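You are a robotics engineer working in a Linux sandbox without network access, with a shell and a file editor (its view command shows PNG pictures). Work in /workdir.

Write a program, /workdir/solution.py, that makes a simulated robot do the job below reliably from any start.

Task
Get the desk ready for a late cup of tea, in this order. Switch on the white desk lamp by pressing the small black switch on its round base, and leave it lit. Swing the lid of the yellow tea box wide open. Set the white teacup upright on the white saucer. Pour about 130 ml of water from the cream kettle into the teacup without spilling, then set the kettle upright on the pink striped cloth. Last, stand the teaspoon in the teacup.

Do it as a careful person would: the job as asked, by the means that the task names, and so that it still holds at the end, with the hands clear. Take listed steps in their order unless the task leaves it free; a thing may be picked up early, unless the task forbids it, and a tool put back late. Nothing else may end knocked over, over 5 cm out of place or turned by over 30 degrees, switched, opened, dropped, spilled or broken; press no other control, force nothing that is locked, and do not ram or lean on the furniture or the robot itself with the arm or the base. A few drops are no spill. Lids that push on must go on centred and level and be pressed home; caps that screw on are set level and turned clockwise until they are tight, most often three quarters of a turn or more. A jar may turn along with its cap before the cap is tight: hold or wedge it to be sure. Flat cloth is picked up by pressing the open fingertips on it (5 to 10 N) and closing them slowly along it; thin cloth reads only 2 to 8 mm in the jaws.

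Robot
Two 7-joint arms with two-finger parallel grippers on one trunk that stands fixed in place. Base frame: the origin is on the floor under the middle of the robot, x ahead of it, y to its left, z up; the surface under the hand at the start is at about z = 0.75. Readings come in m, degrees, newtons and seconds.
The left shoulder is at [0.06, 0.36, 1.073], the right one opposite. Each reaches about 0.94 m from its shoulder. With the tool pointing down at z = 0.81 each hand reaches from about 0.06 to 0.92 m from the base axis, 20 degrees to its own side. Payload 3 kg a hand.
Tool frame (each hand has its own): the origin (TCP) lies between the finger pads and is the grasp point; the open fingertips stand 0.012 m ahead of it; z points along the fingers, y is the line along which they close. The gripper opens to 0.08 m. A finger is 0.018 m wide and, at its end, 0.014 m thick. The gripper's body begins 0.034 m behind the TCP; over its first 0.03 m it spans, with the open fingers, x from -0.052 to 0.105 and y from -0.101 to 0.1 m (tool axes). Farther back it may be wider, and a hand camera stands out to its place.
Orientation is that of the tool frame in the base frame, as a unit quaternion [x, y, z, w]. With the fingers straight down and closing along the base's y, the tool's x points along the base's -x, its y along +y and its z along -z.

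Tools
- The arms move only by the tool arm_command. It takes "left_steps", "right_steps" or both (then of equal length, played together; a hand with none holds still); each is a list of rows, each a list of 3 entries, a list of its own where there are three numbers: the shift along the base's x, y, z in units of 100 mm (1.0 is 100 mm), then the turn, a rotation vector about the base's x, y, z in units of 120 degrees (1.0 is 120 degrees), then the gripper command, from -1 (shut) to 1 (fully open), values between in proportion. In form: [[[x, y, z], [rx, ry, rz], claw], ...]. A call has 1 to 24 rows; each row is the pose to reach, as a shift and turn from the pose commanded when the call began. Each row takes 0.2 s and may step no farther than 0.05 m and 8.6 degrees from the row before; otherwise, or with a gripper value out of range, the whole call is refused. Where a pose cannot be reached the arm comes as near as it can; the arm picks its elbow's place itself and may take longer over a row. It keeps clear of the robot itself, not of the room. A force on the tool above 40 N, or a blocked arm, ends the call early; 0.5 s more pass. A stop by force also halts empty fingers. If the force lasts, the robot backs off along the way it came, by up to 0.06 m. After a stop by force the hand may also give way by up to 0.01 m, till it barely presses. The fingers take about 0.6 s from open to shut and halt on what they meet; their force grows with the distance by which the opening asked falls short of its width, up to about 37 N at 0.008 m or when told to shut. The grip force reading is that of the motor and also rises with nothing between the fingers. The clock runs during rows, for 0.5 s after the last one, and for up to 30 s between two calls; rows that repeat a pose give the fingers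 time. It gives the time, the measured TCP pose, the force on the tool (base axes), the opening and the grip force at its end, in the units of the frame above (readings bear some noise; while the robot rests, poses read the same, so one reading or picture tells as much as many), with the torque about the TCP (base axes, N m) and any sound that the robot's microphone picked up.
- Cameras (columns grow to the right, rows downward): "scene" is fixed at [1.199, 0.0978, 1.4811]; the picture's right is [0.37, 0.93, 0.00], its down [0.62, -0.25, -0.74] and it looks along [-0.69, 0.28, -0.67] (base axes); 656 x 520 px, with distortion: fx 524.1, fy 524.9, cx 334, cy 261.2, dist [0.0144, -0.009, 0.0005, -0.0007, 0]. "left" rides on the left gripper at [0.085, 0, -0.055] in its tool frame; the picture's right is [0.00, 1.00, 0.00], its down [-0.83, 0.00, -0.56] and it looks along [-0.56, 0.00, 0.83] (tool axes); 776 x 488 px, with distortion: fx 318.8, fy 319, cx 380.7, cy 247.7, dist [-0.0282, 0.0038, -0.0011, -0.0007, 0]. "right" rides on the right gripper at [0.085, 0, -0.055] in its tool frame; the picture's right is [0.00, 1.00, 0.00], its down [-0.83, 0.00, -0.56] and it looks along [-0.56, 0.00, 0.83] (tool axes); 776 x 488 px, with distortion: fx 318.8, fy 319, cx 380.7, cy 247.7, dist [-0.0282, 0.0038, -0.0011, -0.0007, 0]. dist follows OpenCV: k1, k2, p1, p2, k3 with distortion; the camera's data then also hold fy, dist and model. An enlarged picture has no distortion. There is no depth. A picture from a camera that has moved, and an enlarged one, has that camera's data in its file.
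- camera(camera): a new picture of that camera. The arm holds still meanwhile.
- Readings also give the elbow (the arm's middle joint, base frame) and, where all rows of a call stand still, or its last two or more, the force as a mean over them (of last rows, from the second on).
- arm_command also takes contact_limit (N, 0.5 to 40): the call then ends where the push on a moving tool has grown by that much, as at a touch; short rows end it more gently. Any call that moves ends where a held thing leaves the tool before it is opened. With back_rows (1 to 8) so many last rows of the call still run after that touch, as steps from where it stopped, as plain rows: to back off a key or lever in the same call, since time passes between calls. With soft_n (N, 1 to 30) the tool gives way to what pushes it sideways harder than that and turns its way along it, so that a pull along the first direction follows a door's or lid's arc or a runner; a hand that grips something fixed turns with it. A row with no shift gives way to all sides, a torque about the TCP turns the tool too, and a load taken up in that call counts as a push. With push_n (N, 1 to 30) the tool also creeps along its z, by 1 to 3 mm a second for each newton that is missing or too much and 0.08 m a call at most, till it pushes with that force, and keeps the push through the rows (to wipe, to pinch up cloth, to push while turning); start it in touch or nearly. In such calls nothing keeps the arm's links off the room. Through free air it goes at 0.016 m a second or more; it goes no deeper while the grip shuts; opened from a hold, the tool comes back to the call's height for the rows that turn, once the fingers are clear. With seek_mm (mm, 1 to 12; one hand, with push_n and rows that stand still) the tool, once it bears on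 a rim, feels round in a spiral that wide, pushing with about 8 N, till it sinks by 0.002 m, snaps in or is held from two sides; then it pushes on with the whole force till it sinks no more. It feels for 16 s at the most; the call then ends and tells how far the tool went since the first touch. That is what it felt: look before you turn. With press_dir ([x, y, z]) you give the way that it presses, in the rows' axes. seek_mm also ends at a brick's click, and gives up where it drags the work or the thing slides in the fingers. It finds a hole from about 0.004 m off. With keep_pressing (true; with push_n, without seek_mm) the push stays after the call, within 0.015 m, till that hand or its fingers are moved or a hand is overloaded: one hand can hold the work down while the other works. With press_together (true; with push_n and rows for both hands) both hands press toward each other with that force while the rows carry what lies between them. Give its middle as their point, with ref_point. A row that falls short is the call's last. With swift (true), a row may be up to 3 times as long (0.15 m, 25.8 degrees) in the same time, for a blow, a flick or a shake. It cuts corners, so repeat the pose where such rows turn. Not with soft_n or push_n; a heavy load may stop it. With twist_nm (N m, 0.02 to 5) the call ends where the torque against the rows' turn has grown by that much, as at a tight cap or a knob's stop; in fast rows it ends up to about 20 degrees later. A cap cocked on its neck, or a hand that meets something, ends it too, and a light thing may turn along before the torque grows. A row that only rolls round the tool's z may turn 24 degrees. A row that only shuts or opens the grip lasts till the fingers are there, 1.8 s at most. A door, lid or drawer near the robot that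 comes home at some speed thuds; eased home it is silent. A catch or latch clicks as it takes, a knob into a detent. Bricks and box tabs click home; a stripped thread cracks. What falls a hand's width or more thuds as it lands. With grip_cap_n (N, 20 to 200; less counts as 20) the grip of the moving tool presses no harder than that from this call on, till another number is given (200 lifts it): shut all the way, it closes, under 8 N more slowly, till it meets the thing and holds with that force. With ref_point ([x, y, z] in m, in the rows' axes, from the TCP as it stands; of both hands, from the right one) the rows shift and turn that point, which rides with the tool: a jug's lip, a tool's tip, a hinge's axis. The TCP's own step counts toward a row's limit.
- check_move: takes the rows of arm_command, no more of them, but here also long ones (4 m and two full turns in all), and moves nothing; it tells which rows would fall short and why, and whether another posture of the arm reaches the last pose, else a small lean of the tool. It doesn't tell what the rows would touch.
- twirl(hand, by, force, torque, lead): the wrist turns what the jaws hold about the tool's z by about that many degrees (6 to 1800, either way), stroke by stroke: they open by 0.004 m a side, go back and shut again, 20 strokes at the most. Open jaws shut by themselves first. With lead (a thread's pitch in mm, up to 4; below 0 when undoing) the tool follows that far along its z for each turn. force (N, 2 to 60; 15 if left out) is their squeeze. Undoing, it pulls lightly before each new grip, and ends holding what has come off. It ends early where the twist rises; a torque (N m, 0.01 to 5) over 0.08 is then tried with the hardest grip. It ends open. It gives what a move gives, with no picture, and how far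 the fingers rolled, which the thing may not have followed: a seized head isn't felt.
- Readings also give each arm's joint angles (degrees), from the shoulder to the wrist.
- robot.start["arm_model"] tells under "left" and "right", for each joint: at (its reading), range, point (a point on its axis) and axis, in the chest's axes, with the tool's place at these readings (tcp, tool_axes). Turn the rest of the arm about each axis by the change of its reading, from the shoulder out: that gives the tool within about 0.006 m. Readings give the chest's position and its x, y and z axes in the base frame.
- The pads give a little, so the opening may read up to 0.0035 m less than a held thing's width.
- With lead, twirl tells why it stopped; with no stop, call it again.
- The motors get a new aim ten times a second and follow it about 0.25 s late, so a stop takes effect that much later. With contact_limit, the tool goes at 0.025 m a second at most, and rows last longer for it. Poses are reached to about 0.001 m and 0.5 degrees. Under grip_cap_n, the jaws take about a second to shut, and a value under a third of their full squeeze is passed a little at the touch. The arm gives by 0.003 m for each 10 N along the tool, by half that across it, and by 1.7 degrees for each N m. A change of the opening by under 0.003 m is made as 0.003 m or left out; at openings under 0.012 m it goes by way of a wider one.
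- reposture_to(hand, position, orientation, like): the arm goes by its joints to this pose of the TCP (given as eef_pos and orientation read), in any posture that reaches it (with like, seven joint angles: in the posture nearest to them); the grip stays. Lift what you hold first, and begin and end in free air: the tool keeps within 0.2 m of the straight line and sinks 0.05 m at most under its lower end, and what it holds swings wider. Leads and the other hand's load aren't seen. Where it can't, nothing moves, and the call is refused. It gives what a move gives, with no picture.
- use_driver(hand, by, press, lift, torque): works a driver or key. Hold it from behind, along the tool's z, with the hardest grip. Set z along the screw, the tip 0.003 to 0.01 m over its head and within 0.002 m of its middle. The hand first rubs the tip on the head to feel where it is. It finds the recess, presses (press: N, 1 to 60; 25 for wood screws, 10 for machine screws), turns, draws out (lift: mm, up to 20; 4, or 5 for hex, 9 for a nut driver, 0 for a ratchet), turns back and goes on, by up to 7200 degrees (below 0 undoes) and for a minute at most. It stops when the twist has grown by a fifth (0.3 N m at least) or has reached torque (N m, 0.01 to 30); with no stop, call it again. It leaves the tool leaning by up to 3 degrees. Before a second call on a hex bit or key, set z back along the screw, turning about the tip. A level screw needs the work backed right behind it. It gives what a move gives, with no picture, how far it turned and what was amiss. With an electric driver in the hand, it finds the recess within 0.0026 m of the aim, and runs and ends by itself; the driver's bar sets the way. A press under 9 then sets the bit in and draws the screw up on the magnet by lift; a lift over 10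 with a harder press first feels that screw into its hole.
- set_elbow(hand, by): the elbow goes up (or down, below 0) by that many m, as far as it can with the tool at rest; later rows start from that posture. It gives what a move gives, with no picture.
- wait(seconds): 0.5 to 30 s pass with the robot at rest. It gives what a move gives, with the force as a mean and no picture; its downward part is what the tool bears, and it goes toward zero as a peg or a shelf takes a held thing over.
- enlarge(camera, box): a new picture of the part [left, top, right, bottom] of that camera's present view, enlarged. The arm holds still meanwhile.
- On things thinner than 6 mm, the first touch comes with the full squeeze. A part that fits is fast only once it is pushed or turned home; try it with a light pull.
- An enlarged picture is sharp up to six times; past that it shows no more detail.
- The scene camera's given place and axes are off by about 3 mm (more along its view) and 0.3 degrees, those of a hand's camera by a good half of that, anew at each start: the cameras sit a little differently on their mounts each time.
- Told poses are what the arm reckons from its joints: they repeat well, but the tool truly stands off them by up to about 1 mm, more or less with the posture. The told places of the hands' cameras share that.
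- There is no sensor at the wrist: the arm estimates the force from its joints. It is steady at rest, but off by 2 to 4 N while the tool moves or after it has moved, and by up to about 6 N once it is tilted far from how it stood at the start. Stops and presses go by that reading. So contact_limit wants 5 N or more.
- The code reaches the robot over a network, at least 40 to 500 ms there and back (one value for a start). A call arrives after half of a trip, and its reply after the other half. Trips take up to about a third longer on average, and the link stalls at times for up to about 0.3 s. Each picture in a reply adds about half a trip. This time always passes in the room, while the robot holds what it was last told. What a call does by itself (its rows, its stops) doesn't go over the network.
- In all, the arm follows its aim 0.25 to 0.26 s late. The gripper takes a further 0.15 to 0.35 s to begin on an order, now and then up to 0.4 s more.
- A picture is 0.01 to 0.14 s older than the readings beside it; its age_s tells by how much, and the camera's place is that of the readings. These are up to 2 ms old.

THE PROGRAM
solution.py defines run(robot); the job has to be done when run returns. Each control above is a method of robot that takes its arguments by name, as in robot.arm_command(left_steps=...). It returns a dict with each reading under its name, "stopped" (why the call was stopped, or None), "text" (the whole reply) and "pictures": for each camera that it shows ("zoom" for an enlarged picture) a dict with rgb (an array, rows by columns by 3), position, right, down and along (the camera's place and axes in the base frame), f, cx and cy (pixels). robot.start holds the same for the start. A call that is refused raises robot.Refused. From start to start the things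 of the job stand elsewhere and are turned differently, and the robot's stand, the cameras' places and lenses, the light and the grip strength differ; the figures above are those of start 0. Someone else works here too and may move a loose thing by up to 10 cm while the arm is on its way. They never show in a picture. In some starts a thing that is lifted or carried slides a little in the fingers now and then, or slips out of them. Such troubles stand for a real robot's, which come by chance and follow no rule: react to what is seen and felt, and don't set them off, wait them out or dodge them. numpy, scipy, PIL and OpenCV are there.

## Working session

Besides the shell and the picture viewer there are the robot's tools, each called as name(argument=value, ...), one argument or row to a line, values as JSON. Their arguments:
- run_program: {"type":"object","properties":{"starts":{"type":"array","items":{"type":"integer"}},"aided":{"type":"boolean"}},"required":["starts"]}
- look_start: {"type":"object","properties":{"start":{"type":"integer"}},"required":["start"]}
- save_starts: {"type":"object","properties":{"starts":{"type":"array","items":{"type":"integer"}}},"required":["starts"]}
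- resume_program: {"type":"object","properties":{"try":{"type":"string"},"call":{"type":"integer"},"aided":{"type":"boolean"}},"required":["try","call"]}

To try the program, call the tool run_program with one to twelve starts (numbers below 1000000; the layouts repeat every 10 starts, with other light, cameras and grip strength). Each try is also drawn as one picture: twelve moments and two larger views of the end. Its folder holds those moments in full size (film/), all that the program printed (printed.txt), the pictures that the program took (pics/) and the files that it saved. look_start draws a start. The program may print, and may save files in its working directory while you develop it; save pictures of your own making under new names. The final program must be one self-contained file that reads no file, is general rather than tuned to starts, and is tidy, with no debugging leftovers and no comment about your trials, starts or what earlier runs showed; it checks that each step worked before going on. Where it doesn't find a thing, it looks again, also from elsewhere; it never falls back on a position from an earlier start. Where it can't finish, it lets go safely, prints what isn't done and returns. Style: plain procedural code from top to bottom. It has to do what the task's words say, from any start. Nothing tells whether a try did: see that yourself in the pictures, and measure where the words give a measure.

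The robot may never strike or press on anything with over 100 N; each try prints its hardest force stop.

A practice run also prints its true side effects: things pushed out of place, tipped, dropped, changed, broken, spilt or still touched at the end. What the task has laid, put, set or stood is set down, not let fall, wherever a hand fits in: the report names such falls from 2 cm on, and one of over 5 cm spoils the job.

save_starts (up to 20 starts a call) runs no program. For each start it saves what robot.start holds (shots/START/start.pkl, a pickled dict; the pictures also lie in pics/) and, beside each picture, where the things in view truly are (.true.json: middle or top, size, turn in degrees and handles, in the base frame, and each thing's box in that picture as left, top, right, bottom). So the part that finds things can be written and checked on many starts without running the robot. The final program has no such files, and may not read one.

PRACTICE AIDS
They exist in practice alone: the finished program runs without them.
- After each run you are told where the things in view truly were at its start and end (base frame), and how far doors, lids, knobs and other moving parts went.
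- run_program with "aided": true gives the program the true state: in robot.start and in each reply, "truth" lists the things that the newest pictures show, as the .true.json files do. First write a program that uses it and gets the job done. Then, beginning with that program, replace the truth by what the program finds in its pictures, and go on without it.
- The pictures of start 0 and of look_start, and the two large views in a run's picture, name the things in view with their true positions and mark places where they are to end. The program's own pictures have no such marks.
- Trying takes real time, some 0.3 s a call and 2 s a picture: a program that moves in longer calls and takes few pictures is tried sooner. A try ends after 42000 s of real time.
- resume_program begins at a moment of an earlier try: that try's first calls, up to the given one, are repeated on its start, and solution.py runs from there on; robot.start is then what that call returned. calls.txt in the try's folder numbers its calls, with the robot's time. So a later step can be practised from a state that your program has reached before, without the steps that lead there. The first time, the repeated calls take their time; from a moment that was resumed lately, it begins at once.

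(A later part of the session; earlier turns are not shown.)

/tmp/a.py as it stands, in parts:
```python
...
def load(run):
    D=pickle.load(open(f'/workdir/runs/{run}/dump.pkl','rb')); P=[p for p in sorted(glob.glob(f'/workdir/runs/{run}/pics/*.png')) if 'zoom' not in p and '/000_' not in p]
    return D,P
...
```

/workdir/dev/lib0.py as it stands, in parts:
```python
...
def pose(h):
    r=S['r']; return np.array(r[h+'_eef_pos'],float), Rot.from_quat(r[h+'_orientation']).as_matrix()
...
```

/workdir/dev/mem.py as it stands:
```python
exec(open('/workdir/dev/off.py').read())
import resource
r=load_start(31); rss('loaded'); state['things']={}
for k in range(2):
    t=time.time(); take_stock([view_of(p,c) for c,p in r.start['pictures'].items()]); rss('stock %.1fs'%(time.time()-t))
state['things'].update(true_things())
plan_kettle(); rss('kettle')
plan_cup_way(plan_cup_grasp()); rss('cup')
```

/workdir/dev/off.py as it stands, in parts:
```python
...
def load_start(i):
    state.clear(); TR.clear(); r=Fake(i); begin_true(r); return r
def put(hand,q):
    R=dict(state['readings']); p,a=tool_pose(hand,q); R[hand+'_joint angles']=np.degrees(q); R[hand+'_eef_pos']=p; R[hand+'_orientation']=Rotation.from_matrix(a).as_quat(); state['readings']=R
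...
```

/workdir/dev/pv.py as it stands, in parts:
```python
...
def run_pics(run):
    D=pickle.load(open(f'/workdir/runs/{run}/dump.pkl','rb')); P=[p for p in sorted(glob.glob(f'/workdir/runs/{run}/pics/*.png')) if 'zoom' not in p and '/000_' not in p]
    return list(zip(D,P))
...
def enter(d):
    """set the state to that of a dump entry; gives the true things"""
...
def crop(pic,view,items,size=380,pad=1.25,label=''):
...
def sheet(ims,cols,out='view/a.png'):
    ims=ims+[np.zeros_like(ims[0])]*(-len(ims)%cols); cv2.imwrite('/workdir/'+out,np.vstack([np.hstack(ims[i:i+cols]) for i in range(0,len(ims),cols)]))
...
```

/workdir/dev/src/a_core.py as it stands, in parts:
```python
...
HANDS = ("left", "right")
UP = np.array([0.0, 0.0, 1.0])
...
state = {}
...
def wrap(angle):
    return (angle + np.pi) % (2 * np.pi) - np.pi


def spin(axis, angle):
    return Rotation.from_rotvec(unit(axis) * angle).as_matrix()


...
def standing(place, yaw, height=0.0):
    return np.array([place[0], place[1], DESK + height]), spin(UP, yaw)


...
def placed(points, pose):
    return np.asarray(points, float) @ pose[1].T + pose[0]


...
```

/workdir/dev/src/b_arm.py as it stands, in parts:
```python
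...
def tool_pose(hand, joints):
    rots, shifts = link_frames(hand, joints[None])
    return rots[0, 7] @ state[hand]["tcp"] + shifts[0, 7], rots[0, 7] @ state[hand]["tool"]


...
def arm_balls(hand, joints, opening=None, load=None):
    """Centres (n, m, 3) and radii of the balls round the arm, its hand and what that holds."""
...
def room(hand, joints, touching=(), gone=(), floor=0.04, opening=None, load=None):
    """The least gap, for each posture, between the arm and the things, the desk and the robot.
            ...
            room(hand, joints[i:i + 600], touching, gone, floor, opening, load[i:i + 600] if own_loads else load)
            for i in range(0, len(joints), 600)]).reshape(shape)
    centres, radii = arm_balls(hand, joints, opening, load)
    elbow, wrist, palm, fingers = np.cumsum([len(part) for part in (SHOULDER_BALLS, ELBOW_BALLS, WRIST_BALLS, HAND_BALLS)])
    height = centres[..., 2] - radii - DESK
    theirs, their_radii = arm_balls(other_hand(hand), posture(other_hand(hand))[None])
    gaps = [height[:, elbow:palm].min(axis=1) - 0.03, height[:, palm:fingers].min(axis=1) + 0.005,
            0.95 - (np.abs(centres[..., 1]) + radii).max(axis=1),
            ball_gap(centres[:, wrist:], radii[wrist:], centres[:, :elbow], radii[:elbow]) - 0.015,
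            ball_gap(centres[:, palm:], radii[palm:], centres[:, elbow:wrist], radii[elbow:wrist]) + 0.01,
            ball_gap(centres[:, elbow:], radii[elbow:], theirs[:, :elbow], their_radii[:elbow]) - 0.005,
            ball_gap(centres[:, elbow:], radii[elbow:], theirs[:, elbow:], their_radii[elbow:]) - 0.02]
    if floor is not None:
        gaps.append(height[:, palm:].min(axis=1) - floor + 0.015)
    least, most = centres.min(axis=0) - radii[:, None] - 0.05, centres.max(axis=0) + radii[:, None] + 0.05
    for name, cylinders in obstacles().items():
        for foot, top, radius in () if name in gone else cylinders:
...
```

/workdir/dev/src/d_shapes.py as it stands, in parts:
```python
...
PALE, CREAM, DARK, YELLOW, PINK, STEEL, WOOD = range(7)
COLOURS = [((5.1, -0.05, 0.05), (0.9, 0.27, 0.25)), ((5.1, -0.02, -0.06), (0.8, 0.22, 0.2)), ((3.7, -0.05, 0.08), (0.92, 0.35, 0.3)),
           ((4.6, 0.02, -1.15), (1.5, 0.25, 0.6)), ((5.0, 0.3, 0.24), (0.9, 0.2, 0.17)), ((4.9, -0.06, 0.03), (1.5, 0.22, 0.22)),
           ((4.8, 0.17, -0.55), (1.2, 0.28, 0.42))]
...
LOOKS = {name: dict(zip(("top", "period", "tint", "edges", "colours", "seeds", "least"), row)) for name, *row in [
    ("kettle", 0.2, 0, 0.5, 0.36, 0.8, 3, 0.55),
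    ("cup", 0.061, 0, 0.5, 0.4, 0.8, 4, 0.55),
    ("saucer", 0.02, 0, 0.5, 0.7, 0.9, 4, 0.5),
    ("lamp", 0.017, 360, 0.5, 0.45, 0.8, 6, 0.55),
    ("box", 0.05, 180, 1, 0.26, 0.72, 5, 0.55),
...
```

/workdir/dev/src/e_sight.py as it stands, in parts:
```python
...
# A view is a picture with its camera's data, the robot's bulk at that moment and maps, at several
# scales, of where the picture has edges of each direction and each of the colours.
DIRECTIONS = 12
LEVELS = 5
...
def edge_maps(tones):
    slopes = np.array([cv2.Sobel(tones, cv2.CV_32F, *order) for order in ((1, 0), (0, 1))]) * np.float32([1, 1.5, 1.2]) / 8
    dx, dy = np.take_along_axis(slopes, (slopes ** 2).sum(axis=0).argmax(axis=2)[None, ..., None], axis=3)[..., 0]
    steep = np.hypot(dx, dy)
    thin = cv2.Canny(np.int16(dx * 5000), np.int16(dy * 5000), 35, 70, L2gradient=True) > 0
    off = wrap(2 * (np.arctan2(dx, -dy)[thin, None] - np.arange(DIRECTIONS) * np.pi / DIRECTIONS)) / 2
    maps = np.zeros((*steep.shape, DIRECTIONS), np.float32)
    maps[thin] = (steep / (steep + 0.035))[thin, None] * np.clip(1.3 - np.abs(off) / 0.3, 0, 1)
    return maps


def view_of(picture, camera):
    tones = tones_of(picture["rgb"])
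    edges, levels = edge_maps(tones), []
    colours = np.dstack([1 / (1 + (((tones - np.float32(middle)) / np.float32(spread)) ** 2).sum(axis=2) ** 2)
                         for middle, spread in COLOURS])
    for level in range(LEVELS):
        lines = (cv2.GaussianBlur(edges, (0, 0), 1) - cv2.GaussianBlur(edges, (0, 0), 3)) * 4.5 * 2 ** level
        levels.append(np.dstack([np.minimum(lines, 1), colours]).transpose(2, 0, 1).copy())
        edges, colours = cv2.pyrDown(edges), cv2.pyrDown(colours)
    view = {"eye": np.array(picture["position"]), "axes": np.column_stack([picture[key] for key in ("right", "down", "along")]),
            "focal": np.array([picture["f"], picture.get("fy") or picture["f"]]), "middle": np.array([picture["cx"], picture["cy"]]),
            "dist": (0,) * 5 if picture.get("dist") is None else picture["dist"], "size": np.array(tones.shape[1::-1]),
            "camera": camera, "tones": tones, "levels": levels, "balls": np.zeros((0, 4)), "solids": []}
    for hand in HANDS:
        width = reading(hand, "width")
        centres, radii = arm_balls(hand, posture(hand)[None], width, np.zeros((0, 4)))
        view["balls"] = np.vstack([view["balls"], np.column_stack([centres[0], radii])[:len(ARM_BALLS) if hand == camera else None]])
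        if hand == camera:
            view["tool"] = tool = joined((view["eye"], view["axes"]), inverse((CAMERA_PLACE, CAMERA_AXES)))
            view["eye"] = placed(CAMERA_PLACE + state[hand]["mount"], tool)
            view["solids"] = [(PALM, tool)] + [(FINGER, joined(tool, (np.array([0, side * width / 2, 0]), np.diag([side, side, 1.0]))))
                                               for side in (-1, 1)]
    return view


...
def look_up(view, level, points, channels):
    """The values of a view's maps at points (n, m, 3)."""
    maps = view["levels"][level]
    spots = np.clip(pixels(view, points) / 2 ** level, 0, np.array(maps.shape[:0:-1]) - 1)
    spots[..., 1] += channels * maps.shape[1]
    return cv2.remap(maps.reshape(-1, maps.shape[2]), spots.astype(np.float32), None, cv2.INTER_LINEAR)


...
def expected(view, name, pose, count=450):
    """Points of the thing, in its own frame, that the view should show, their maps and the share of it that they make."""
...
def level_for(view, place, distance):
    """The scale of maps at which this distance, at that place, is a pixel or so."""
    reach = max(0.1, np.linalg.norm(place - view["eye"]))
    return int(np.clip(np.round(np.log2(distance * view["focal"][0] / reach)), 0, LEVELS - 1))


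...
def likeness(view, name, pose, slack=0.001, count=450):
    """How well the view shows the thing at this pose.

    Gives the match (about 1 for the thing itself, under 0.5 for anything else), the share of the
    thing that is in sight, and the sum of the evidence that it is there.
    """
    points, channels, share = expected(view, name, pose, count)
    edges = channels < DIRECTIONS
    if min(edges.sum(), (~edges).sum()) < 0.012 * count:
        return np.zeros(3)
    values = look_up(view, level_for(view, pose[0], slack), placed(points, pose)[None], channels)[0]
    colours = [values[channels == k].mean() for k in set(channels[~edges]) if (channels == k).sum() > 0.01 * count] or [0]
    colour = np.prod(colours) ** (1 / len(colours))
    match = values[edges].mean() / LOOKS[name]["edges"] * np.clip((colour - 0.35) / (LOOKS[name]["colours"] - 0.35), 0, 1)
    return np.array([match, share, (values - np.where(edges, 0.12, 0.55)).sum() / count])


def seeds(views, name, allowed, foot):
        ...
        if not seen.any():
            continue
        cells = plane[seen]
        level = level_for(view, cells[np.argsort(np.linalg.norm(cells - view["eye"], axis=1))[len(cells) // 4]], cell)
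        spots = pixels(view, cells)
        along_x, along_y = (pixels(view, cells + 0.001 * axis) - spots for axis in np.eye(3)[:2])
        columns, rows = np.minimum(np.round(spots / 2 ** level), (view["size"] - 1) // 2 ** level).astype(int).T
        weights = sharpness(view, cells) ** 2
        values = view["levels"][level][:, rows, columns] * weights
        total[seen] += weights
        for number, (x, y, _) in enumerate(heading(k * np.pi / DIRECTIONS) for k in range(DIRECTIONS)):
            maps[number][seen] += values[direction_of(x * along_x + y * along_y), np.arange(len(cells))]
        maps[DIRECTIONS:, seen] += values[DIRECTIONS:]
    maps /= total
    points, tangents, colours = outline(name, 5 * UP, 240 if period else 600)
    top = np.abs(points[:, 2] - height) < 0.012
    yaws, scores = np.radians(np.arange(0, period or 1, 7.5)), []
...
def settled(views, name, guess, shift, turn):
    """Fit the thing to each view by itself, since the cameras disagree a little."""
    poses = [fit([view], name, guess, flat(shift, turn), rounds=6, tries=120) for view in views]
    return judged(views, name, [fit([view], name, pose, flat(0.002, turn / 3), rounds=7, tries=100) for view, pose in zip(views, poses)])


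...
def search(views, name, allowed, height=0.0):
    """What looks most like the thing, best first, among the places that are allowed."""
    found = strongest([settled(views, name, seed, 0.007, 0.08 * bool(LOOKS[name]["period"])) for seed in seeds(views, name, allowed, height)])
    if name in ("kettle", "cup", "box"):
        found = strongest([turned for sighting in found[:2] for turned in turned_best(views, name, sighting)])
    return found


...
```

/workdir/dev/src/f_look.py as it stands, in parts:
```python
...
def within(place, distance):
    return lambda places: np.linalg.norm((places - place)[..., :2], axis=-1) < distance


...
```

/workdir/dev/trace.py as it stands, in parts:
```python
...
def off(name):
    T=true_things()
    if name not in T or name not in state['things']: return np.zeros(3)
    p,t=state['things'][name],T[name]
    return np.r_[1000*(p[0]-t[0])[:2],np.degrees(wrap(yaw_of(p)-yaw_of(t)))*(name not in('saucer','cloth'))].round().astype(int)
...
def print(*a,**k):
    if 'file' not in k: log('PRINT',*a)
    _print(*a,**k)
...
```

View /workdir/view/a.png

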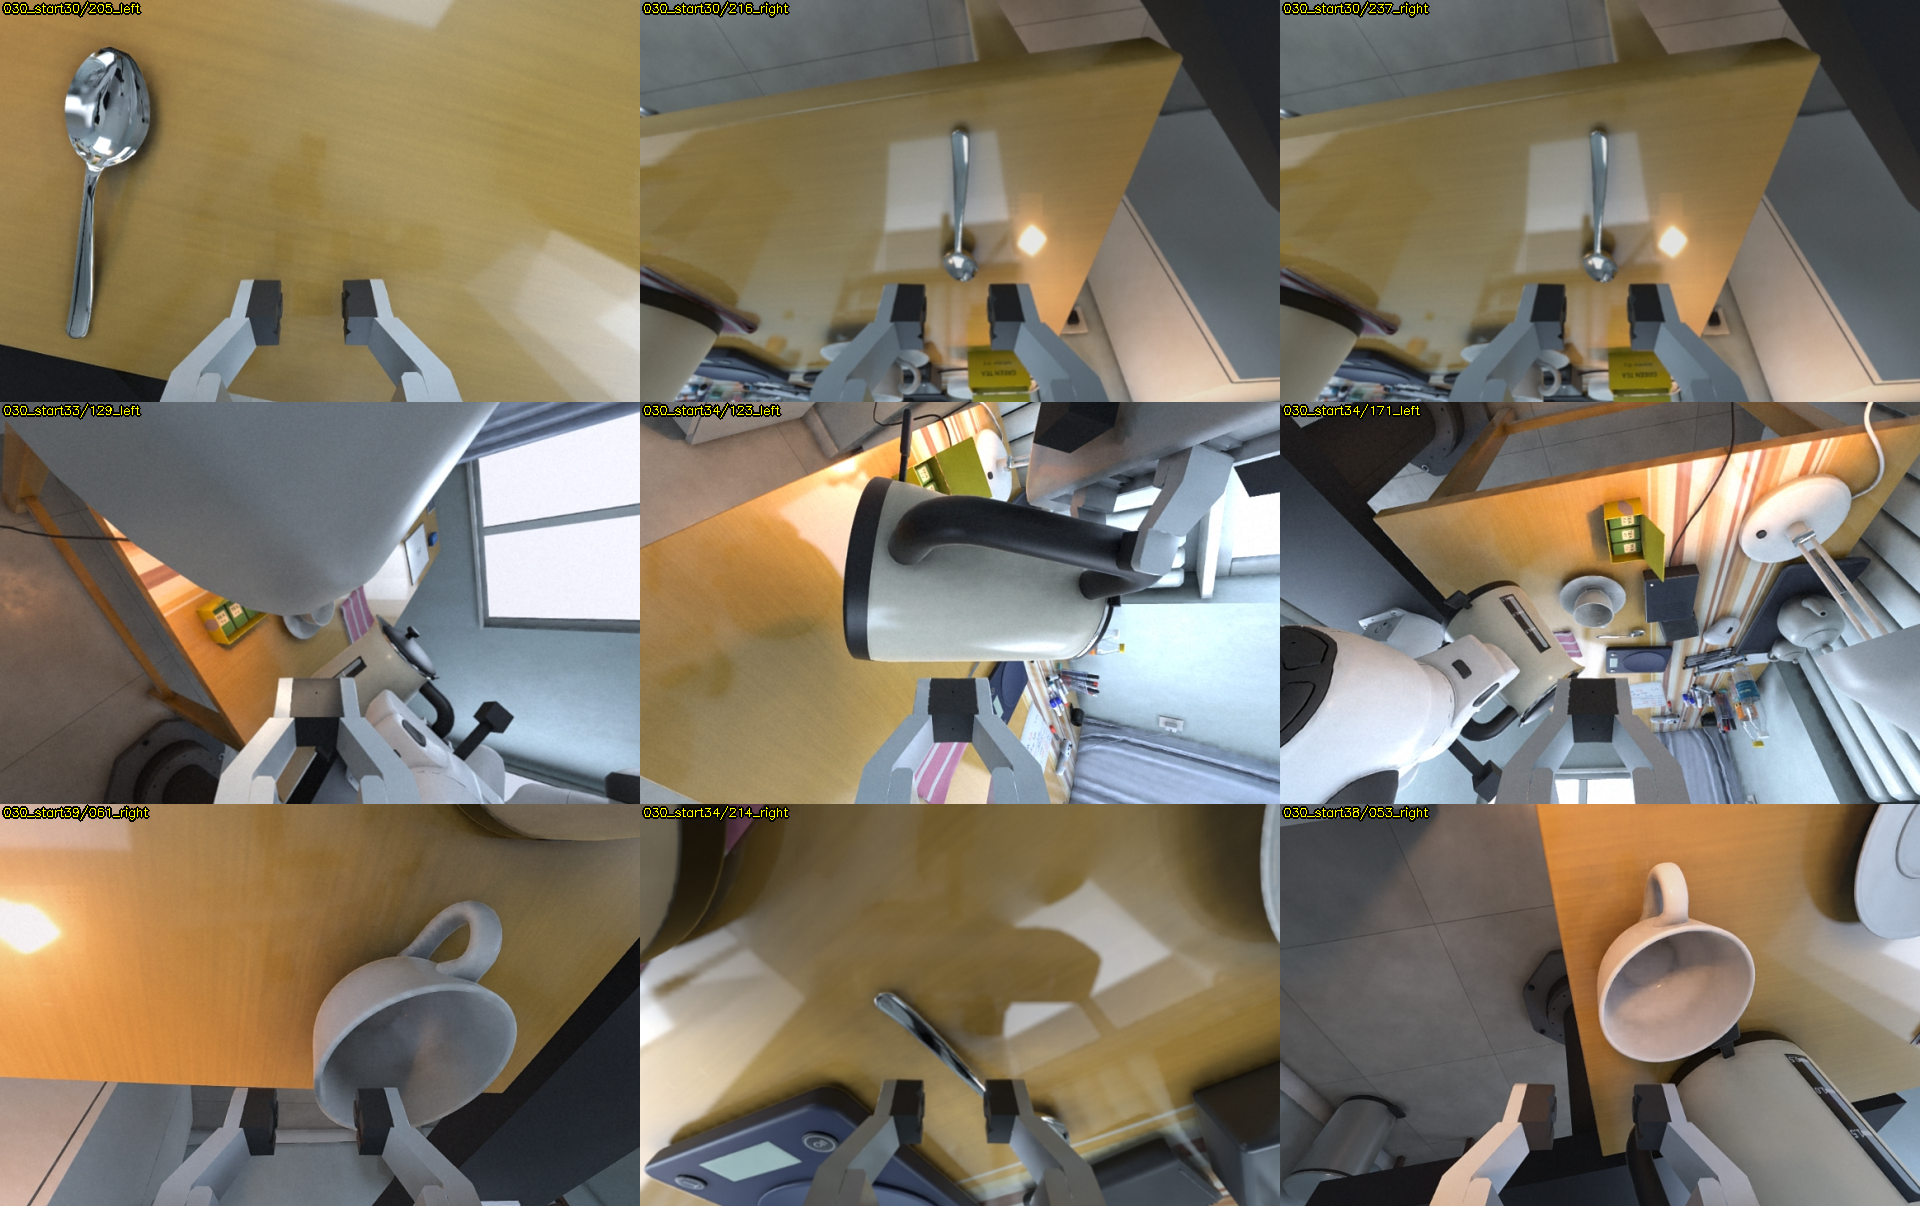

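```bash
cd /workdir && R=runs/030_start; sed -n '273,310p' ${R}33/calls.txt | tr '\n' ';' | cut -c1-900; ls ${R}33/film ${R}33/pics | sed -n '1,16p' | tr '\n' ' '; ls ${R}33/pics | grep -E '^(27[0-9]|28[0-9]|29[0-9]|30[0-9]|31[0-9]).*png' | tr '\n' ' '; ls runs/029_start21/pics | grep zoom | head -3; cat runs/029_start21/pics/$(ls runs/029_start21/pics | grep 'zoom.*json' | head -1) | cut -c1-400; python3 - <<'E'
import pickle,numpy as np
D=pickle.load(open('/workdir/runs/030_start33/dump.pkl','rb'))
for i in range(97,111):
    d=D[i]; a=d['arms']['right']; print(i,d['cam'],d['tag'],np.degrees(a['q']).round(),a['pose'][0].round(3),a['holds'],round(a['width'],4),d['truth']['teaspoon']['centre'])
E
```

```text
273 686.5 s arm_command;274 688.4 s reposture_to;275 690.4 s reposture_to;276 690.6 s camera;277 691.1 s camera;278 691.5 s camera;279 701.1 s arm_command;280 703.7 s reposture_to;281 706.2 s reposture_to;282 708.7 s reposture_to;283 708.8 s camera;284 712.0 s arm_command;285 712.1 s camera;286 718.4 s arm_command;287 719.5 s arm_command;288 721.3 s arm_command;289 726.8 s arm_command;290 730.6 s arm_command;291 732.9 s arm_command;292 735.0 s arm_command;293 737.6 s arm_command;294 737.8 s camera;295 741.0 s reposture_to;296 742.9 s reposture_to;297 744.8 s reposture_to;298 748.3 s arm_command;299 750.8 s reposture_to;300 752.5 s reposture_to;301 753.7 s reposture_to;302 753.8 s camera;303 757.0 s arm_command;304 757.2 s camera;305 763.4 s arm_command;306 764.4 s arm_command;307 766.2 s arm_command;308 767.9 s arm_command;309 768.0 s camera;310 768.4 s camera;
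runs/030_start33/film: 00_0s.png 01_61s.png 02_97s.png 03_145s.png 04_205s.png 05_285s.png 06_347s.png 07_434s.png 08_550s.png 09_660s.png 10_768s.png 11_800s.png  runs/030_start33/pics: 000_left.json 272_right.png 274_right.png 285_scene.png 286_left.png 287_right.png 290_left.png 297_right.png 300_scene.png 301_left.png 302_right.png 309_scene.png 310_left.png 311_right.png 316_right.png 318_right.png 158_zoom.json
158_zoom.png
166_zoom.json
{"position": [0.9516, -0.5686, 1.7232], "right": [0.6732, 0.7395, 0.0], "down": [0.6014, -0.5475, -0.5818], "along": [-0.4302, 0.3917, -0.8133], "f": 3088.9, "cx": 601.0, "cy": -303.0, "age_s": 0.078}
97 right look_closely spoon [ 49.  69. -71. 104.  50.  72. 106.] [ 0.619 -0.501  0.83 ] None 0.0238 [0.618, -0.494, 0.757]
98 right look_closely spoon [ 48.  71. -66. 106.  53.  67. 107.] [ 0.605 -0.501  0.784] None 0.0238 [0.618, -0.494, 0.757]
99 scene survey  [ 19.  43. -20. 106. 164. -33. -77.] [ 0.538 -0.441  0.798] spoon 0.0061 [0.536, -0.42, 0.788]
100 left survey  [ 19.  43. -20. 106. 164. -33. -77.] [ 0.538 -0.441  0.798] spoon 0.0061 [0.536, -0.42, 0.788]
101 right survey  [ 19.  43. -20. 106. 164. -33. -77.] [ 0.538 -0.441  0.798] spoon 0.0061 [0.536, -0.42, 0.788]
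102 left seek spoon [ 19.  43. -20. 106. 164. -33. -77.] [ 0.538 -0.441  0.798] spoon 0.0061 [0.536, -0.421, 0.788]
103 right look_closely spoon [-24. -22.  89. 167.  59.  26. -77.] [ 0.268 -0.126  0.833] spoon 0.0241 [0.532, -0.422, 0.757]
104 scene survey  [-13. -55. -28. 130. -13.  97. -70.] [ 0.224 -0.603  1.262] spoon 0.0241 [0.532, -0.422, 0.757]
105 left survey  [-13. -55. -28. 130. -13.  97. -70.] [ 0.224 -0.603  1.262] spoon 0.0241 [0.532, -0.422, 0.757]
106 right survey  [-13. -55. -28. 130. -13.  97. -70.] [ 0.224 -0.603  1.262] spoon 0.0241 [0.532, -0.422, 0.757]
107 scene survey  [-14. -55. -27. 130. -12.  97. -70.] [ 0.224 -0.603  1.262] None 0.0241 [0.532, -0.422, 0.757]
108 left survey  [-14. -55. -27. 130. -12.  97. -70.] [ 0.224 -0.603  1.262] None 0.0241 [0.532, -0.422, 0.757]
109 right survey  [-14. -55. -27. 130. -12.  97. -70.] [ 0.224 -0.603  1.262] None 0.0241 [0.532, -0.422, 0.757]
110 right look_closely spoon [-107.  -51.  110.  138.   64.   40.   36.] [ 0.53  -0.434  0.834] None 0.0241 [0.532, -0.422, 0.757]
```

```bash
cd /workdir && grep -nE " 6(0[0-9]|1[0-9]|2[0-9])\.[0-9] s" runs/030_start33/calls.txt | tr '\n' ';'; cat > solution.py <<'E'
def run(robot):
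    r=robot.start
    print({k:r[k] for k in r if k.startswith('right_')}, r['stopped'])
    for d in ([0,0,-0.2],[0,0,-0.5],[0,0,-0.8],[0.2,0,-0.8],[0.5,0,-0.8],[0,-0.3,-0.8],[0,0.3,-0.8],[-0.3,0,0]):
        print(d,robot.check_move(right_steps=[[d,[0,0,0],-1]])['text'][:260])
E
```

```text
244:244 600.6 s arm_command;245:245 601.6 s arm_command;246:246 603.6 s arm_command;247:247 609.1 s arm_command;248:248 614.7 s arm_command;249:249 620.1 s arm_command;250:250 625.6 s arm_command;251:251 626.9 s arm_command;252:252 627.1 s camera;253:253 627.5 s camera;254:254 627.9 s camera;
```

resume_program(
  try="030_start33",
  call=248,
  aided=true,
)

```text
start 33: the program ran to its end; ended at 613 s after 8 calls; force stops 0; side effects: teaspoon is still touched; picture: runs/031_start33/film.png
truly, at the start (base frame, m): desk lamp switch middle [0.943, -0.216, 0.772], slid to -0.0 (shut 0.0, open 0.002); tea box lid middle [0.699, -0.17, 0.8], turned to -0.0 degrees (shut 0.0, open 115.0); teacup middle [0.333, -0.147, 0.781], turned 69.0 degrees; saucer middle [0.62, -0.34, 0.76], turned -90.0 degrees; kettle middle [0.441, -0.34, 0.848], turned 0.0 degrees; dish cloth middle [0.46, -0.55, 0.753], its own corners [[0.384, -0.473, 0.751], [0.383, -0.48, 0.753], [0.387, -0.479, 0.754], [0.391, -0.476, 0.756]], 27% lying open; teaspoon middle [0.618, -0.494, 0.757], turned 32.0 degrees; kettle lid middle [0.413, -0.339, 0.949], turned to -0.0 degrees (shut 0.0, open 82.0); kettle switch middle [0.465, -0.437, 0.772], turned to -0.0 degrees (shut 0.0, open 14.0); scale power key middle [0.638, -0.604, 0.766], slid to -0.0 (shut 0.0, open 0.002); tea box middle [0.7, -0.17, 0.774], turned -90.0 degrees
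truly, at the end (base frame, m): desk lamp switch middle [0.943, -0.216, 0.772], slid to -0.0 (shut 0.0, open 0.002); tea box lid middle [0.747, -0.17, 0.829], turned to 113.6 degrees (shut 0.0, open 115.0); teacup middle [0.631, -0.334, 0.787], turned 29.0 degrees; saucer middle [0.62, -0.34, 0.76], turned -90.0 degrees; kettle middle [0.424, -0.562, 0.852], turned 180.0 degrees; dish cloth middle [0.462, -0.55, 0.752], its own corners [[0.386, -0.474, 0.751], [0.385, -0.481, 0.753], [0.389, -0.48, 0.755], [0.393, -0.477, 0.757]], 26% lying open; teaspoon middle [0.428, -0.333, 0.848], turned -158.0 degrees; kettle lid middle [0.453, -0.563, 0.953], turned to -0.0 degrees (shut 0.0, open 82.0); vacuum packet of tea middle [0.706, -0.198, 0.775], turned -89.0 degrees; vacuum packet of tea middle [0.705, -0.17, 0.775], turned -90.0 degrees; tea box middle [0.705, -0.17, 0.774], turned -90.0 degrees; vacuum packet of tea middle [0.706, -0.141, 0.775], turned -89.0 degrees; scale power key middle [0.638, -0.604, 0.766], slid to -0.0 (shut 0.0, open 0.002); game console middle [0.79, -0.36, 0.767], turned -90.0 degrees; wallet middle [0.825, -0.5, 0.759], turned -78.0 degrees; desk scale middle [0.706, -0.67, 0.759], turned -98.0 degrees
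truly, parts that move: desk lamp switch slides from 0 (shut) to 2 (open) mm: -0 at the start, -0 to 1.4 on the way, -0 at the end; tea box lid turns from 0 (shut) to 115 (open) degrees: -0 at the start, -0 to 113.6 on the way, 113.6 at the end; kettle lid turns from 0 (shut) to 82 (open) degrees: -0 at the start, -0 to -0 on the way, -0 at the end; kettle switch turns from 0 (shut) to 14 (open) degrees: -0 at the start, -0 to -0 on the way, 0 at the end; scale power key slides from 0 (shut) to 2 (open) mm: -0 at the start, -0 to -0 on the way, -0 at the end; scale tare key slides from 0 (shut) to 2 (open) mm: -0 at the start, -0 to -0 on the way, -0 at the end
{'right_eef_pos': [0.4466, -0.3258, 0.8575], 'right_orientation': [-0.189, 0.963, 0.037, 0.188], 'right_force': [-0.4, -2.7, -0.8], 'right_torque': [0.35, -0.17, 0.2], 'right_width': 0.0061, 'right_grasp_force': 40.3, 'right_joint angles': [-61.0, 5.9, 53.6, 167.8, -31.1, -12.2, 1.0], 'right_elbow': [0.1569, -0.399, 1.3819]} stopped in row 24 (right hand): the arm was blocked (arm near the robot's body); the commanded pose is now the measured one
[0, 0, -0.2] every row is in reach
[0, 0, -0.5] every row is in reach
[0, 0, -0.8] every row is in reach
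[0.2, 0, -0.8] every row is in reach
[0.5, 0, -0.8] every row is in reach
[0, -0.3, -0.8] every row is in reach
[0, 0.3, -0.8] every row is in reach
[-0.3, 0, 0] every row is in reach
```

```bash
cd /workdir
cat > /tmp/a.py <<'E'
exec(open('/workdir/dev/off.py').read())
load_start(33); print(np.degrees(state['right']['limits']).round())
state['things']={k:v for k,v in state['things'].items() if k!='kettle'}; state['things']['kettle']=standing([0.46,-0.55],0); state['things']['cup']=standing([0.62,-0.34],0)
q=np.radians([-61.0, 5.9, 53.6, 167.8, -31.1, -12.2, 1.0])
put('left',np.radians([13,-55,28,130,13,97,70]))
for q in (q,np.radians([-24,-22,89,167,59,26,-77]),np.radians([-19.1, -45.2, -0.1, 154.1, -0.1, 71.1, -19.2])):
    c,r=arm_balls('right',q[None]); c=c[0]; print(room('right',q[None]),tool_pose('right',q)[0])
    G=np.linalg.norm(c[:,None]-c[None],axis=2)-r[:,None]-r[None]
    g=G[20:,:9]; k=np.unravel_index(g.argmin(),g.shape); print('wrist-shoulder',k[0]+20,k[1],g.min()); g=G[15:20,:9]; k=np.unravel_index(g.argmin(),g.shape); print('fore-shoulder',k[0]+15,k[1],g.min())
E
python3 /tmp/a.py; grep -h "near the robot\|robot's body" -r runs/*/printed.txt runs/*/log.txt | cut -c1-160 | sort | uniq -c | sort -rn | head -5
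```

```text
[[-164.  -99. -164.    6. -164.  -33. -209.]
 [ 164.   99.  164.  174.  164.  179.  119.]]
[0.018] [ 0.447 -0.325  0.858]
wrist-shoulder 20 5 0.03259847989605866
fore-shoulder 19 5 0.04703382596127517
[0.042] [ 0.265 -0.129  0.83 ]
wrist-shoulder 24 5 0.05979577834003716
fore-shoulder 15 8 0.051669467092466836
[0.141] [ 0.355 -0.463  1.101]
wrist-shoulder 49 3 0.15621677939623763
fore-shoulder 15 8 0.062222284983104253
      1 {'right_eef_pos': [0.4466, -0.3258, 0.8575], 'right_orientation': [-0.189, 0.963, 0.037, 0.188], 'right_force': [-0.4, -2.7, -0.8], 'right_torque': [0.35, -0.17
      1 [615/1323] PRINT Trouble while trying to stand the spoon in the cup: the right hand did not get where it should (stopped in row 24 (right hand): the arm was blo
      1 Trouble while trying to stand the spoon in the cup: the right hand did not get where it should (stopped in row 24 (right hand): the arm was blocked (arm near th
```

```bash
cd /workdir && python3 - <<'E'
import re
p='dev/src/e_sight.py'; s=open(p).read()
s=s.replace('''    off = wrap(2 * (np.arctan2(dx, -dy)[thin, None] - np.arange(DIRECTIONS) * np.pi / DIRECTIONS)) / 2
    maps = np.zeros((*steep.shape, DIRECTIONS), np.float32)
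    maps[thin] = (steep / (steep + 0.035))[thin, None] * np.clip(1.3 - np.abs(off) / 0.3, 0, 1)
''','''    off = wrap(2 * (np.arctan2(dx, -dy)[thin] - np.arange(DIRECTIONS)[:, None] * np.pi / DIRECTIONS)) / 2
    maps = np.zeros((DIRECTIONS, *steep.shape), np.float32)
    maps[:, thin] = (steep / (steep + 0.035))[thin] * np.clip(1.3 - np.abs(off) / 0.3, 0, 1)
''')
s=s.replace('''    edges, levels = edge_maps(tones), []
    colours = np.dstack([1 / (1 + (((tones - np.float32(middle)) / np.float32(spread)) ** 2).sum(axis=2) ** 2)
                         for middle, spread in COLOURS])
    for level in range(LEVELS):
        lines = (cv2.GaussianBlur(edges, (0, 0), 1) - cv2.GaussianBlur(edges, (0, 0), 3)) * 4.5 * 2 ** level
        levels.append(np.dstack([np.minimum(lines, 1), colours]).transpose(2, 0, 1).copy())
        edges, colours = cv2.pyrDown(edges), cv2.pyrDown(colours)
''','''    edges, levels = edge_maps(tones), []
    colours = [1 / (1 + (((tones - np.float32(middle)) / np.float32(spread)) ** 2).sum(axis=2) ** 2) for middle, spread in COLOURS]
    for level in range(LEVELS):
        lines = [(cv2.GaussianBlur(edge, (0, 0), 1) - cv2.GaussianBlur(edge, (0, 0), 3)) * 4.5 * 2 ** level for edge in edges]
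        levels.append(np.array([np.uint8(128.5 + 127 * np.clip(values, -1, 1)) for values in lines + colours]))
        edges, colours = ([cv2.pyrDown(values) for values in group] for group in (edges, colours))
''')
s=s.replace('''    return cv2.remap(maps.reshape(-1, maps.shape[2]), spots.astype(np.float32), None, cv2.INTER_LINEAR)
''','''    return (cv2.remap(maps.reshape(-1, maps.shape[2]), spots.astype(np.float32), None, cv2.INTER_LINEAR) - 128.0) / 127
''')
s=s.replace('''values = view["levels"][level][:, rows, columns] * weights''','''values = (view["levels"][level][:, rows, columns] - np.float32(128)) * np.float32(weights / 127)''')
s=s.replace('''# scales, of where the picture has edges of each direction and each of the colours.''','''# scales, of where the picture has edges of each direction and each of the colours (-1 to 1, in bytes).''')
open(p,'w').write(s)
p='dev/src/b_arm.py'; s=open(p).read()
s=s.replace("centres[:, :elbow], radii[:elbow]) - 0.015,","centres[:, :elbow], radii[:elbow]) - 0.035,")
open(p,'w').write(s)
E
python3 dev/mem.py; cat dev/tfind.sh dev/tfind.py
cat > /tmp/a.py <<'E'
exec(open('/workdir/dev/pv.py').read())
load_start(30); PP=run_pics('030_start30'); ims=[]
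def parts(view,name,pose):
    points, channels, share = expected(view, name, pose, 450)
    if len(points)<10: return 'unseen'
    v = look_up(view, level_for(view, pose[0], 0.001), placed(points, pose)[None], channels)[0]
    return 'e%.2f st%.2f w%.2f s%.1f'%(v[channels<12].mean()/0.35,v[channels==12+STEEL].mean(),v[channels==12+WOOD].mean(),share)
for i in (77,79,80,81,82,83,91,95,96,97,98,137,155,127,142):
    d,p=PP[i]; T=enter(d)
    for h in HANDS: state[h]['mount']=d['arms'][h]['mount']
    pic=load(p); v=view_of(pic,d['cam']); g=T['spoon']
    if i>120: g=max(search([v],'spoon',within(d['things']['spoon'][0],0.13)),key=lambda s:s['match'])['pose']
    s=settled([v],'spoon',g,0.004,0.03); ims.append(crop(pic,v,[('spoon',s['poses'][0])],size=300,pad=1.6,label='%d %s m%.2f '%(i,d['cam'][0],s['match'])+parts(v,'spoon',s['poses'][0])))
sheet(ims,5)
E
python3 /tmp/a.py
```

```text
loaded 86 MB peak 86 now
stock 9.6s 217 MB peak 182 now
stock 1.1s 225 MB peak 226 now
kettle 226 MB peak 226 now
cup 239 MB peak 239 now
cd /workdir; export OMP_NUM_THREADS=1; python3 dev/tfind.py 0 "$@" & python3 dev/tfind.py 1 "$@"; wait
python3 - <<'X'
import pickle,numpy as np
np.set_printoptions(precision=2,suppress=True,linewidth=200)
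O=pickle.load(open('/tmp/o0.pkl','rb'))+pickle.load(open('/tmp/o1.pkl','rb'))
for n in dict.fromkeys(o[1] for o in O):
    A=[o for o in O if o[1]==n]; good=lambda e:np.hypot(*e[:2])<20 and (n in('saucer','cloth') or abs(e[2])<25)
    G=[o[2][0] for o in A if good(o[2][0][0])]; F=[max([f[1] for f in o[2] if np.hypot(*f[0][:2])>40 and f[2]>0.25] or [0]) for o in A]
    print(n,'%d/%d'%(len(G),len(A)),'err',np.percentile([np.hypot(*g[0][:2]) for g in G],[50,100]).round(),'yaw',np.percentile([abs(g[0][2]) for g in G],[50,100]).round(),'match',np.percentile([g[1] for g in G],[0,10,50]),'seen %.2f'%min(g[2] for g in G),'false',np.percentile(F,[50,90,100]),'t %.1f'%np.mean([o[3] for o in A]))
    print('     high false:',[(str(o[0])[-2:],round(float(f[1]),2),round(float(f[2]),1),min((int(np.hypot(*(v-f[0][:2]))),k) for k,v in o[4].items())) for o in A for f in o[2] if np.hypot(*f[0][:2])>40 and f[2]>0.25 and f[1]>0.62][:10])
    for o in A:
        if not good(o[2][0][0]): print('    BAD',o[0],o[2][0][0].round(),np.array(o[2][0][1:]),'true:',[np.array(f[1:]) for f in o[2] if good(f[0])][:1])
X
exec(open('/workdir/dev/pv.py').read())
out=[]; mode=sys.argv[2]; names=sys.argv[3].split(',') if len(sys.argv)>3 else list(SHAPES)
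for run in (RUNS if mode!='start' else list(range(30,60)))[int(sys.argv[1])::2]:
    if mode=='start':
        r=load_start(run); T=dict(state['things']); SHAPES['box']=box_shape(0); V=[view_of(r.start['pictures'][c],c) for c in ('scene','left','right')]
    else:
        load_start(int(run.split('start')[1])); L=run_pics(run)[:3]; V=[]
        for d,p in L: T=enter(d); V.append(view_of(load(p),d['cam']))
        if mode=='scene': V=V[:1]
    state['things']={}
    for n in list(SHAPES)[:7]:
        if n not in T: continue
        if n in names:
            t0=time.time(); F=search(V,n,lambda p:p[...,0]>0); out.append((run,n,[(err(f['pose'],T[n]),f['match'],f['seen'],f['evidence']) for f in F],time.time()-t0,{k:err(v,T[n])[:2] for k,v in T.items()}))
        state['things'][n]=T[n]
pickle.dump(out,open('/tmp/o%s.pkl'%sys.argv[1],'wb'))
```

View /workdir/view/a.png

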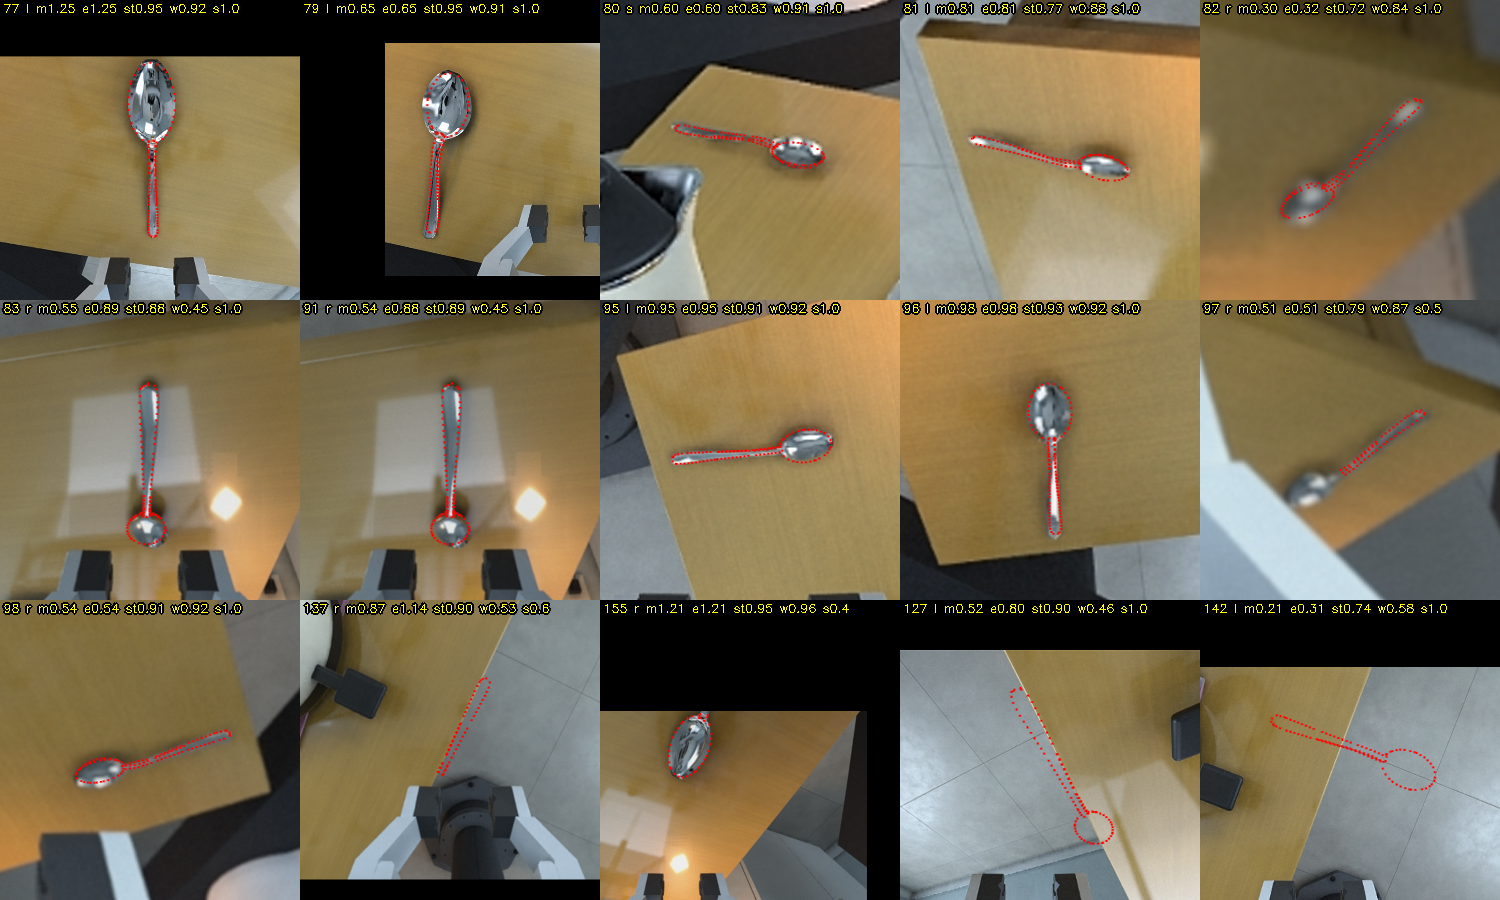

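```bash
cd /workdir && bash dev/tfind.sh start spoon 2>&1 | cut -c1-330; python3 - <<'E'
p='dev/src/e_sight.py'; s=open(p).read()
old=s[s.index('    colours = [values[channels == k].mean() for k in set(channels[~edges])'):s.index('    return np.array([match, share, (values')]
new='''    beside = channels == DIRECTIONS + WOOD
    colours = [values[channels == k].mean() for k in set(channels[~edges & ~beside]) if (channels == k).sum() > 0.01 * count] or [0]
    colour = np.prod(colours) ** (1 / len(colours))
    match = values[edges].mean() / LOOKS[name]["edges"] * np.clip((colour - 0.35) / (LOOKS[name]["colours"] - 0.35), 0, 1)
    for side in (beside & (points[:, 1] > 0), beside & (points[:, 1] < 0)):
        if side.any():
            match *= np.interp(values[side].mean(), [0.1, 0.4, 0.8], [0, 0.85, 1])
'''
s=s.replace(old,new); open(p,'w').write(s)
E
bash dev/tfind.sh start spoon 2>&1 | cut -c1-330; python3 - <<'E'
s=open('/tmp/a.py').read().replace("ims.append(crop(pic,v,[('spoon',s['poses'][0])],size=300,pad=1.6,label='%d %s m%.2f '%(i,d['cam'][0],s['match'])+parts(v,'spoon',s['poses'][0])))","print(i,round(s['match'],2),end=' | ')").replace('sheet(ims,5)','')
exec(s)
E
```

```text
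spoon 30/30 err [3. 7.] yaw [0. 1.] match [0.63 0.69 0.91] seen 1.55 false [0.48 0.68 0.79] t 1.8
     high false: [('44', 0.64, 1.2, (134, 'lamp')), ('46', 0.79, 1.1, (143, 'lamp')), ('52', 0.7, 1.3, (132, 'lamp')), ('54', 0.63, 1.5, (134, 'lamp')), ('37', 0.65, 1.1, (135, 'lamp')), ('39', 0.65, 1.3, (104, 'cup')), ('41', 0.65, 0.9, (130, 'lamp')), ('49', 0.63, 0.7, (136, 'lamp')), ('53', 0.77, 1.4, (134, 'lamp')), ('55', 0
spoon 30/30 err [3. 7.] yaw [0. 1.] match [0.62 0.66 0.88] seen 1.55 false [0.47 0.67 0.74] t 1.9
     high false: [('44', 0.64, 1.2, (134, 'lamp')), ('46', 0.74, 1.1, (144, 'lamp')), ('52', 0.67, 1.3, (132, 'lamp')), ('41', 0.65, 0.9, (130, 'lamp')), ('53', 0.71, 1.4, (134, 'lamp')), ('55', 0.67, 1.5, (136, 'lamp')), ('59', 0.65, 1.5, (137, 'lamp'))]
77 1.25 | 79 0.65 | 80 0.6 | 81 0.75 | 82 0.25 | 83 0.67 | 91 0.66 | 95 0.95 | 96 0.98 | 97 0.48 | 98 0.54 | 137 0.17 | 155 1.21 | 127 0.16 | 142 0.23 | 
```

```bash
cd /workdir && cat > /tmp/b.py <<'E'
exec(open('/workdir/dev/pv.py').read())
for s in (30,31,32,33,34,35,37,38,39):
    load_start(s); PP=run_pics('030_start%d'%s)
    for i,(d,p) in enumerate(PP):
        if d['tag']!='look_closely cup': continue
        T=enter(d)
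        for h in HANDS: state[h]['mount']=d['arms'][h]['mount']
        v=view_of(load(p),d['cam']); g=settled([v],'cup',T['cup'],0.003,0.03)['poses'][0]
        A=np.radians(np.arange(0,360,7.5)); L=np.array([likeness(v,'cup',(g[0],spin(UP,a)@T['cup'][1]),0.002) for a in A]); e=L[:,2]*np.clip(L[:,0],0,1); k=e.argmax(); far=np.abs(wrap(A-A[k]))>0.5
        print(s,i,'dist %.2f'%np.linalg.norm(v['eye']-g[0]),'best off %4d'%np.degrees(wrap(A[k])),'best/median %.2f best/second %.2f'%(e[k]/max(1e-6,np.median(e)),e[k]/max(1e-6,e[far].max())),'m %.2f'%L[k,0])
E
python3 /tmp/b.py
```

```text
30 12 dist 0.19 best off  -29 best/median 1.51 best/second 1.04 m 0.98
30 13 dist 0.17 best off   90 best/median 1.65 best/second 1.01 m 0.77
30 26 dist 0.19 best off    0 best/median 1.07 best/second 1.01 m 1.64
30 60 dist 0.61 best off  -67 best/median 1.26 best/second 1.01 m 1.01
31 12 dist 0.20 best off    0 best/median 1.19 best/second 1.06 m 1.57
31 13 dist 0.17 best off    0 best/median 1.29 best/second 1.13 m 1.43
32 12 dist 0.20 best off    0 best/median 1.14 best/second 1.03 m 1.39
32 13 dist 0.17 best off  157 best/median 1.52 best/second 1.01 m 1.23
32 23 dist 0.19 best off    0 best/median 1.15 best/second 1.09 m 1.70
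32 41 dist 0.35 best off  135 best/median 1.09 best/second 1.03 m 1.16
33 12 dist 0.20 best off    0 best/median 1.21 best/second 1.13 m 1.45
33 13 dist 0.17 best off    0 best/median 1.19 best/second 1.09 m 1.35
33 25 dist 0.19 best off    0 best/median 1.16 best/second 1.07 m 1.68
33 44 dist 0.60 best off -135 best/median 1.33 best/second 1.11 m 0.46
33 63 dist 0.60 best off  165 best/median 1.30 best/second 1.02 m 0.44
33 81 dist 0.35 best off    0 best/median 1.15 best/second 1.04 m 1.30
34 12 dist 0.20 best off -142 best/median 1.10 best/second 1.01 m 1.67
34 13 dist 0.17 best off    0 best/median 1.14 best/second 1.01 m 1.60
34 24 dist 0.20 best off  165 best/median 1.07 best/second 1.03 m 1.48
34 41 dist 0.47 best off    0 best/median 0.00 best/second 0.00 m 0.00
34 58 dist 0.60 best off  -59 best/median 1.23 best/second 1.02 m 0.99
35 14 dist 0.20 best off    0 best/median 1.14 best/second 1.04 m 1.76
35 15 dist 0.17 best off  -29 best/median 1.32 best/second 1.02 m 1.34
35 31 dist 0.19 best off  -90 best/median 1.05 best/second 1.01 m 1.39
35 50 dist 0.60 best off    0 best/median 1.24 best/second 1.10 m 1.14
37 12 dist 0.20 best off    0 best/median 1.19 best/second 1.08 m 1.66
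37 13 dist 0.17 best off -172 best/median 1.19 best/second 1.02 m 1.50
37 28 dist 0.19 best off    0 best/median 1.12 best/second 1.06 m 1.58
38 12 dist 0.20 best off -180 best/median 1.58 best/second 1.02 m 1.01
38 13 dist 0.17 best off  165 best/median 2.15 best/second 1.13 m 0.98
38 23 dist 0.20 best off    0 best/median 1.11 best/second 1.04 m 1.69
38 40 dist 0.60 best off  -97 best/median 1.25 best/second 1.04 m 0.92
39 13 dist 0.20 best off    0 best/median 1.16 best/second 1.04 m 1.54
39 14 dist 0.16 best off    0 best/median 1.16 best/second 1.04 m 1.30
39 27 dist 0.20 best off    0 best/median 1.13 best/second 1.06 m 1.39
39 46 dist 0.62 best off   45 best/median 1.24 best/second 1.07 m 0.83
```

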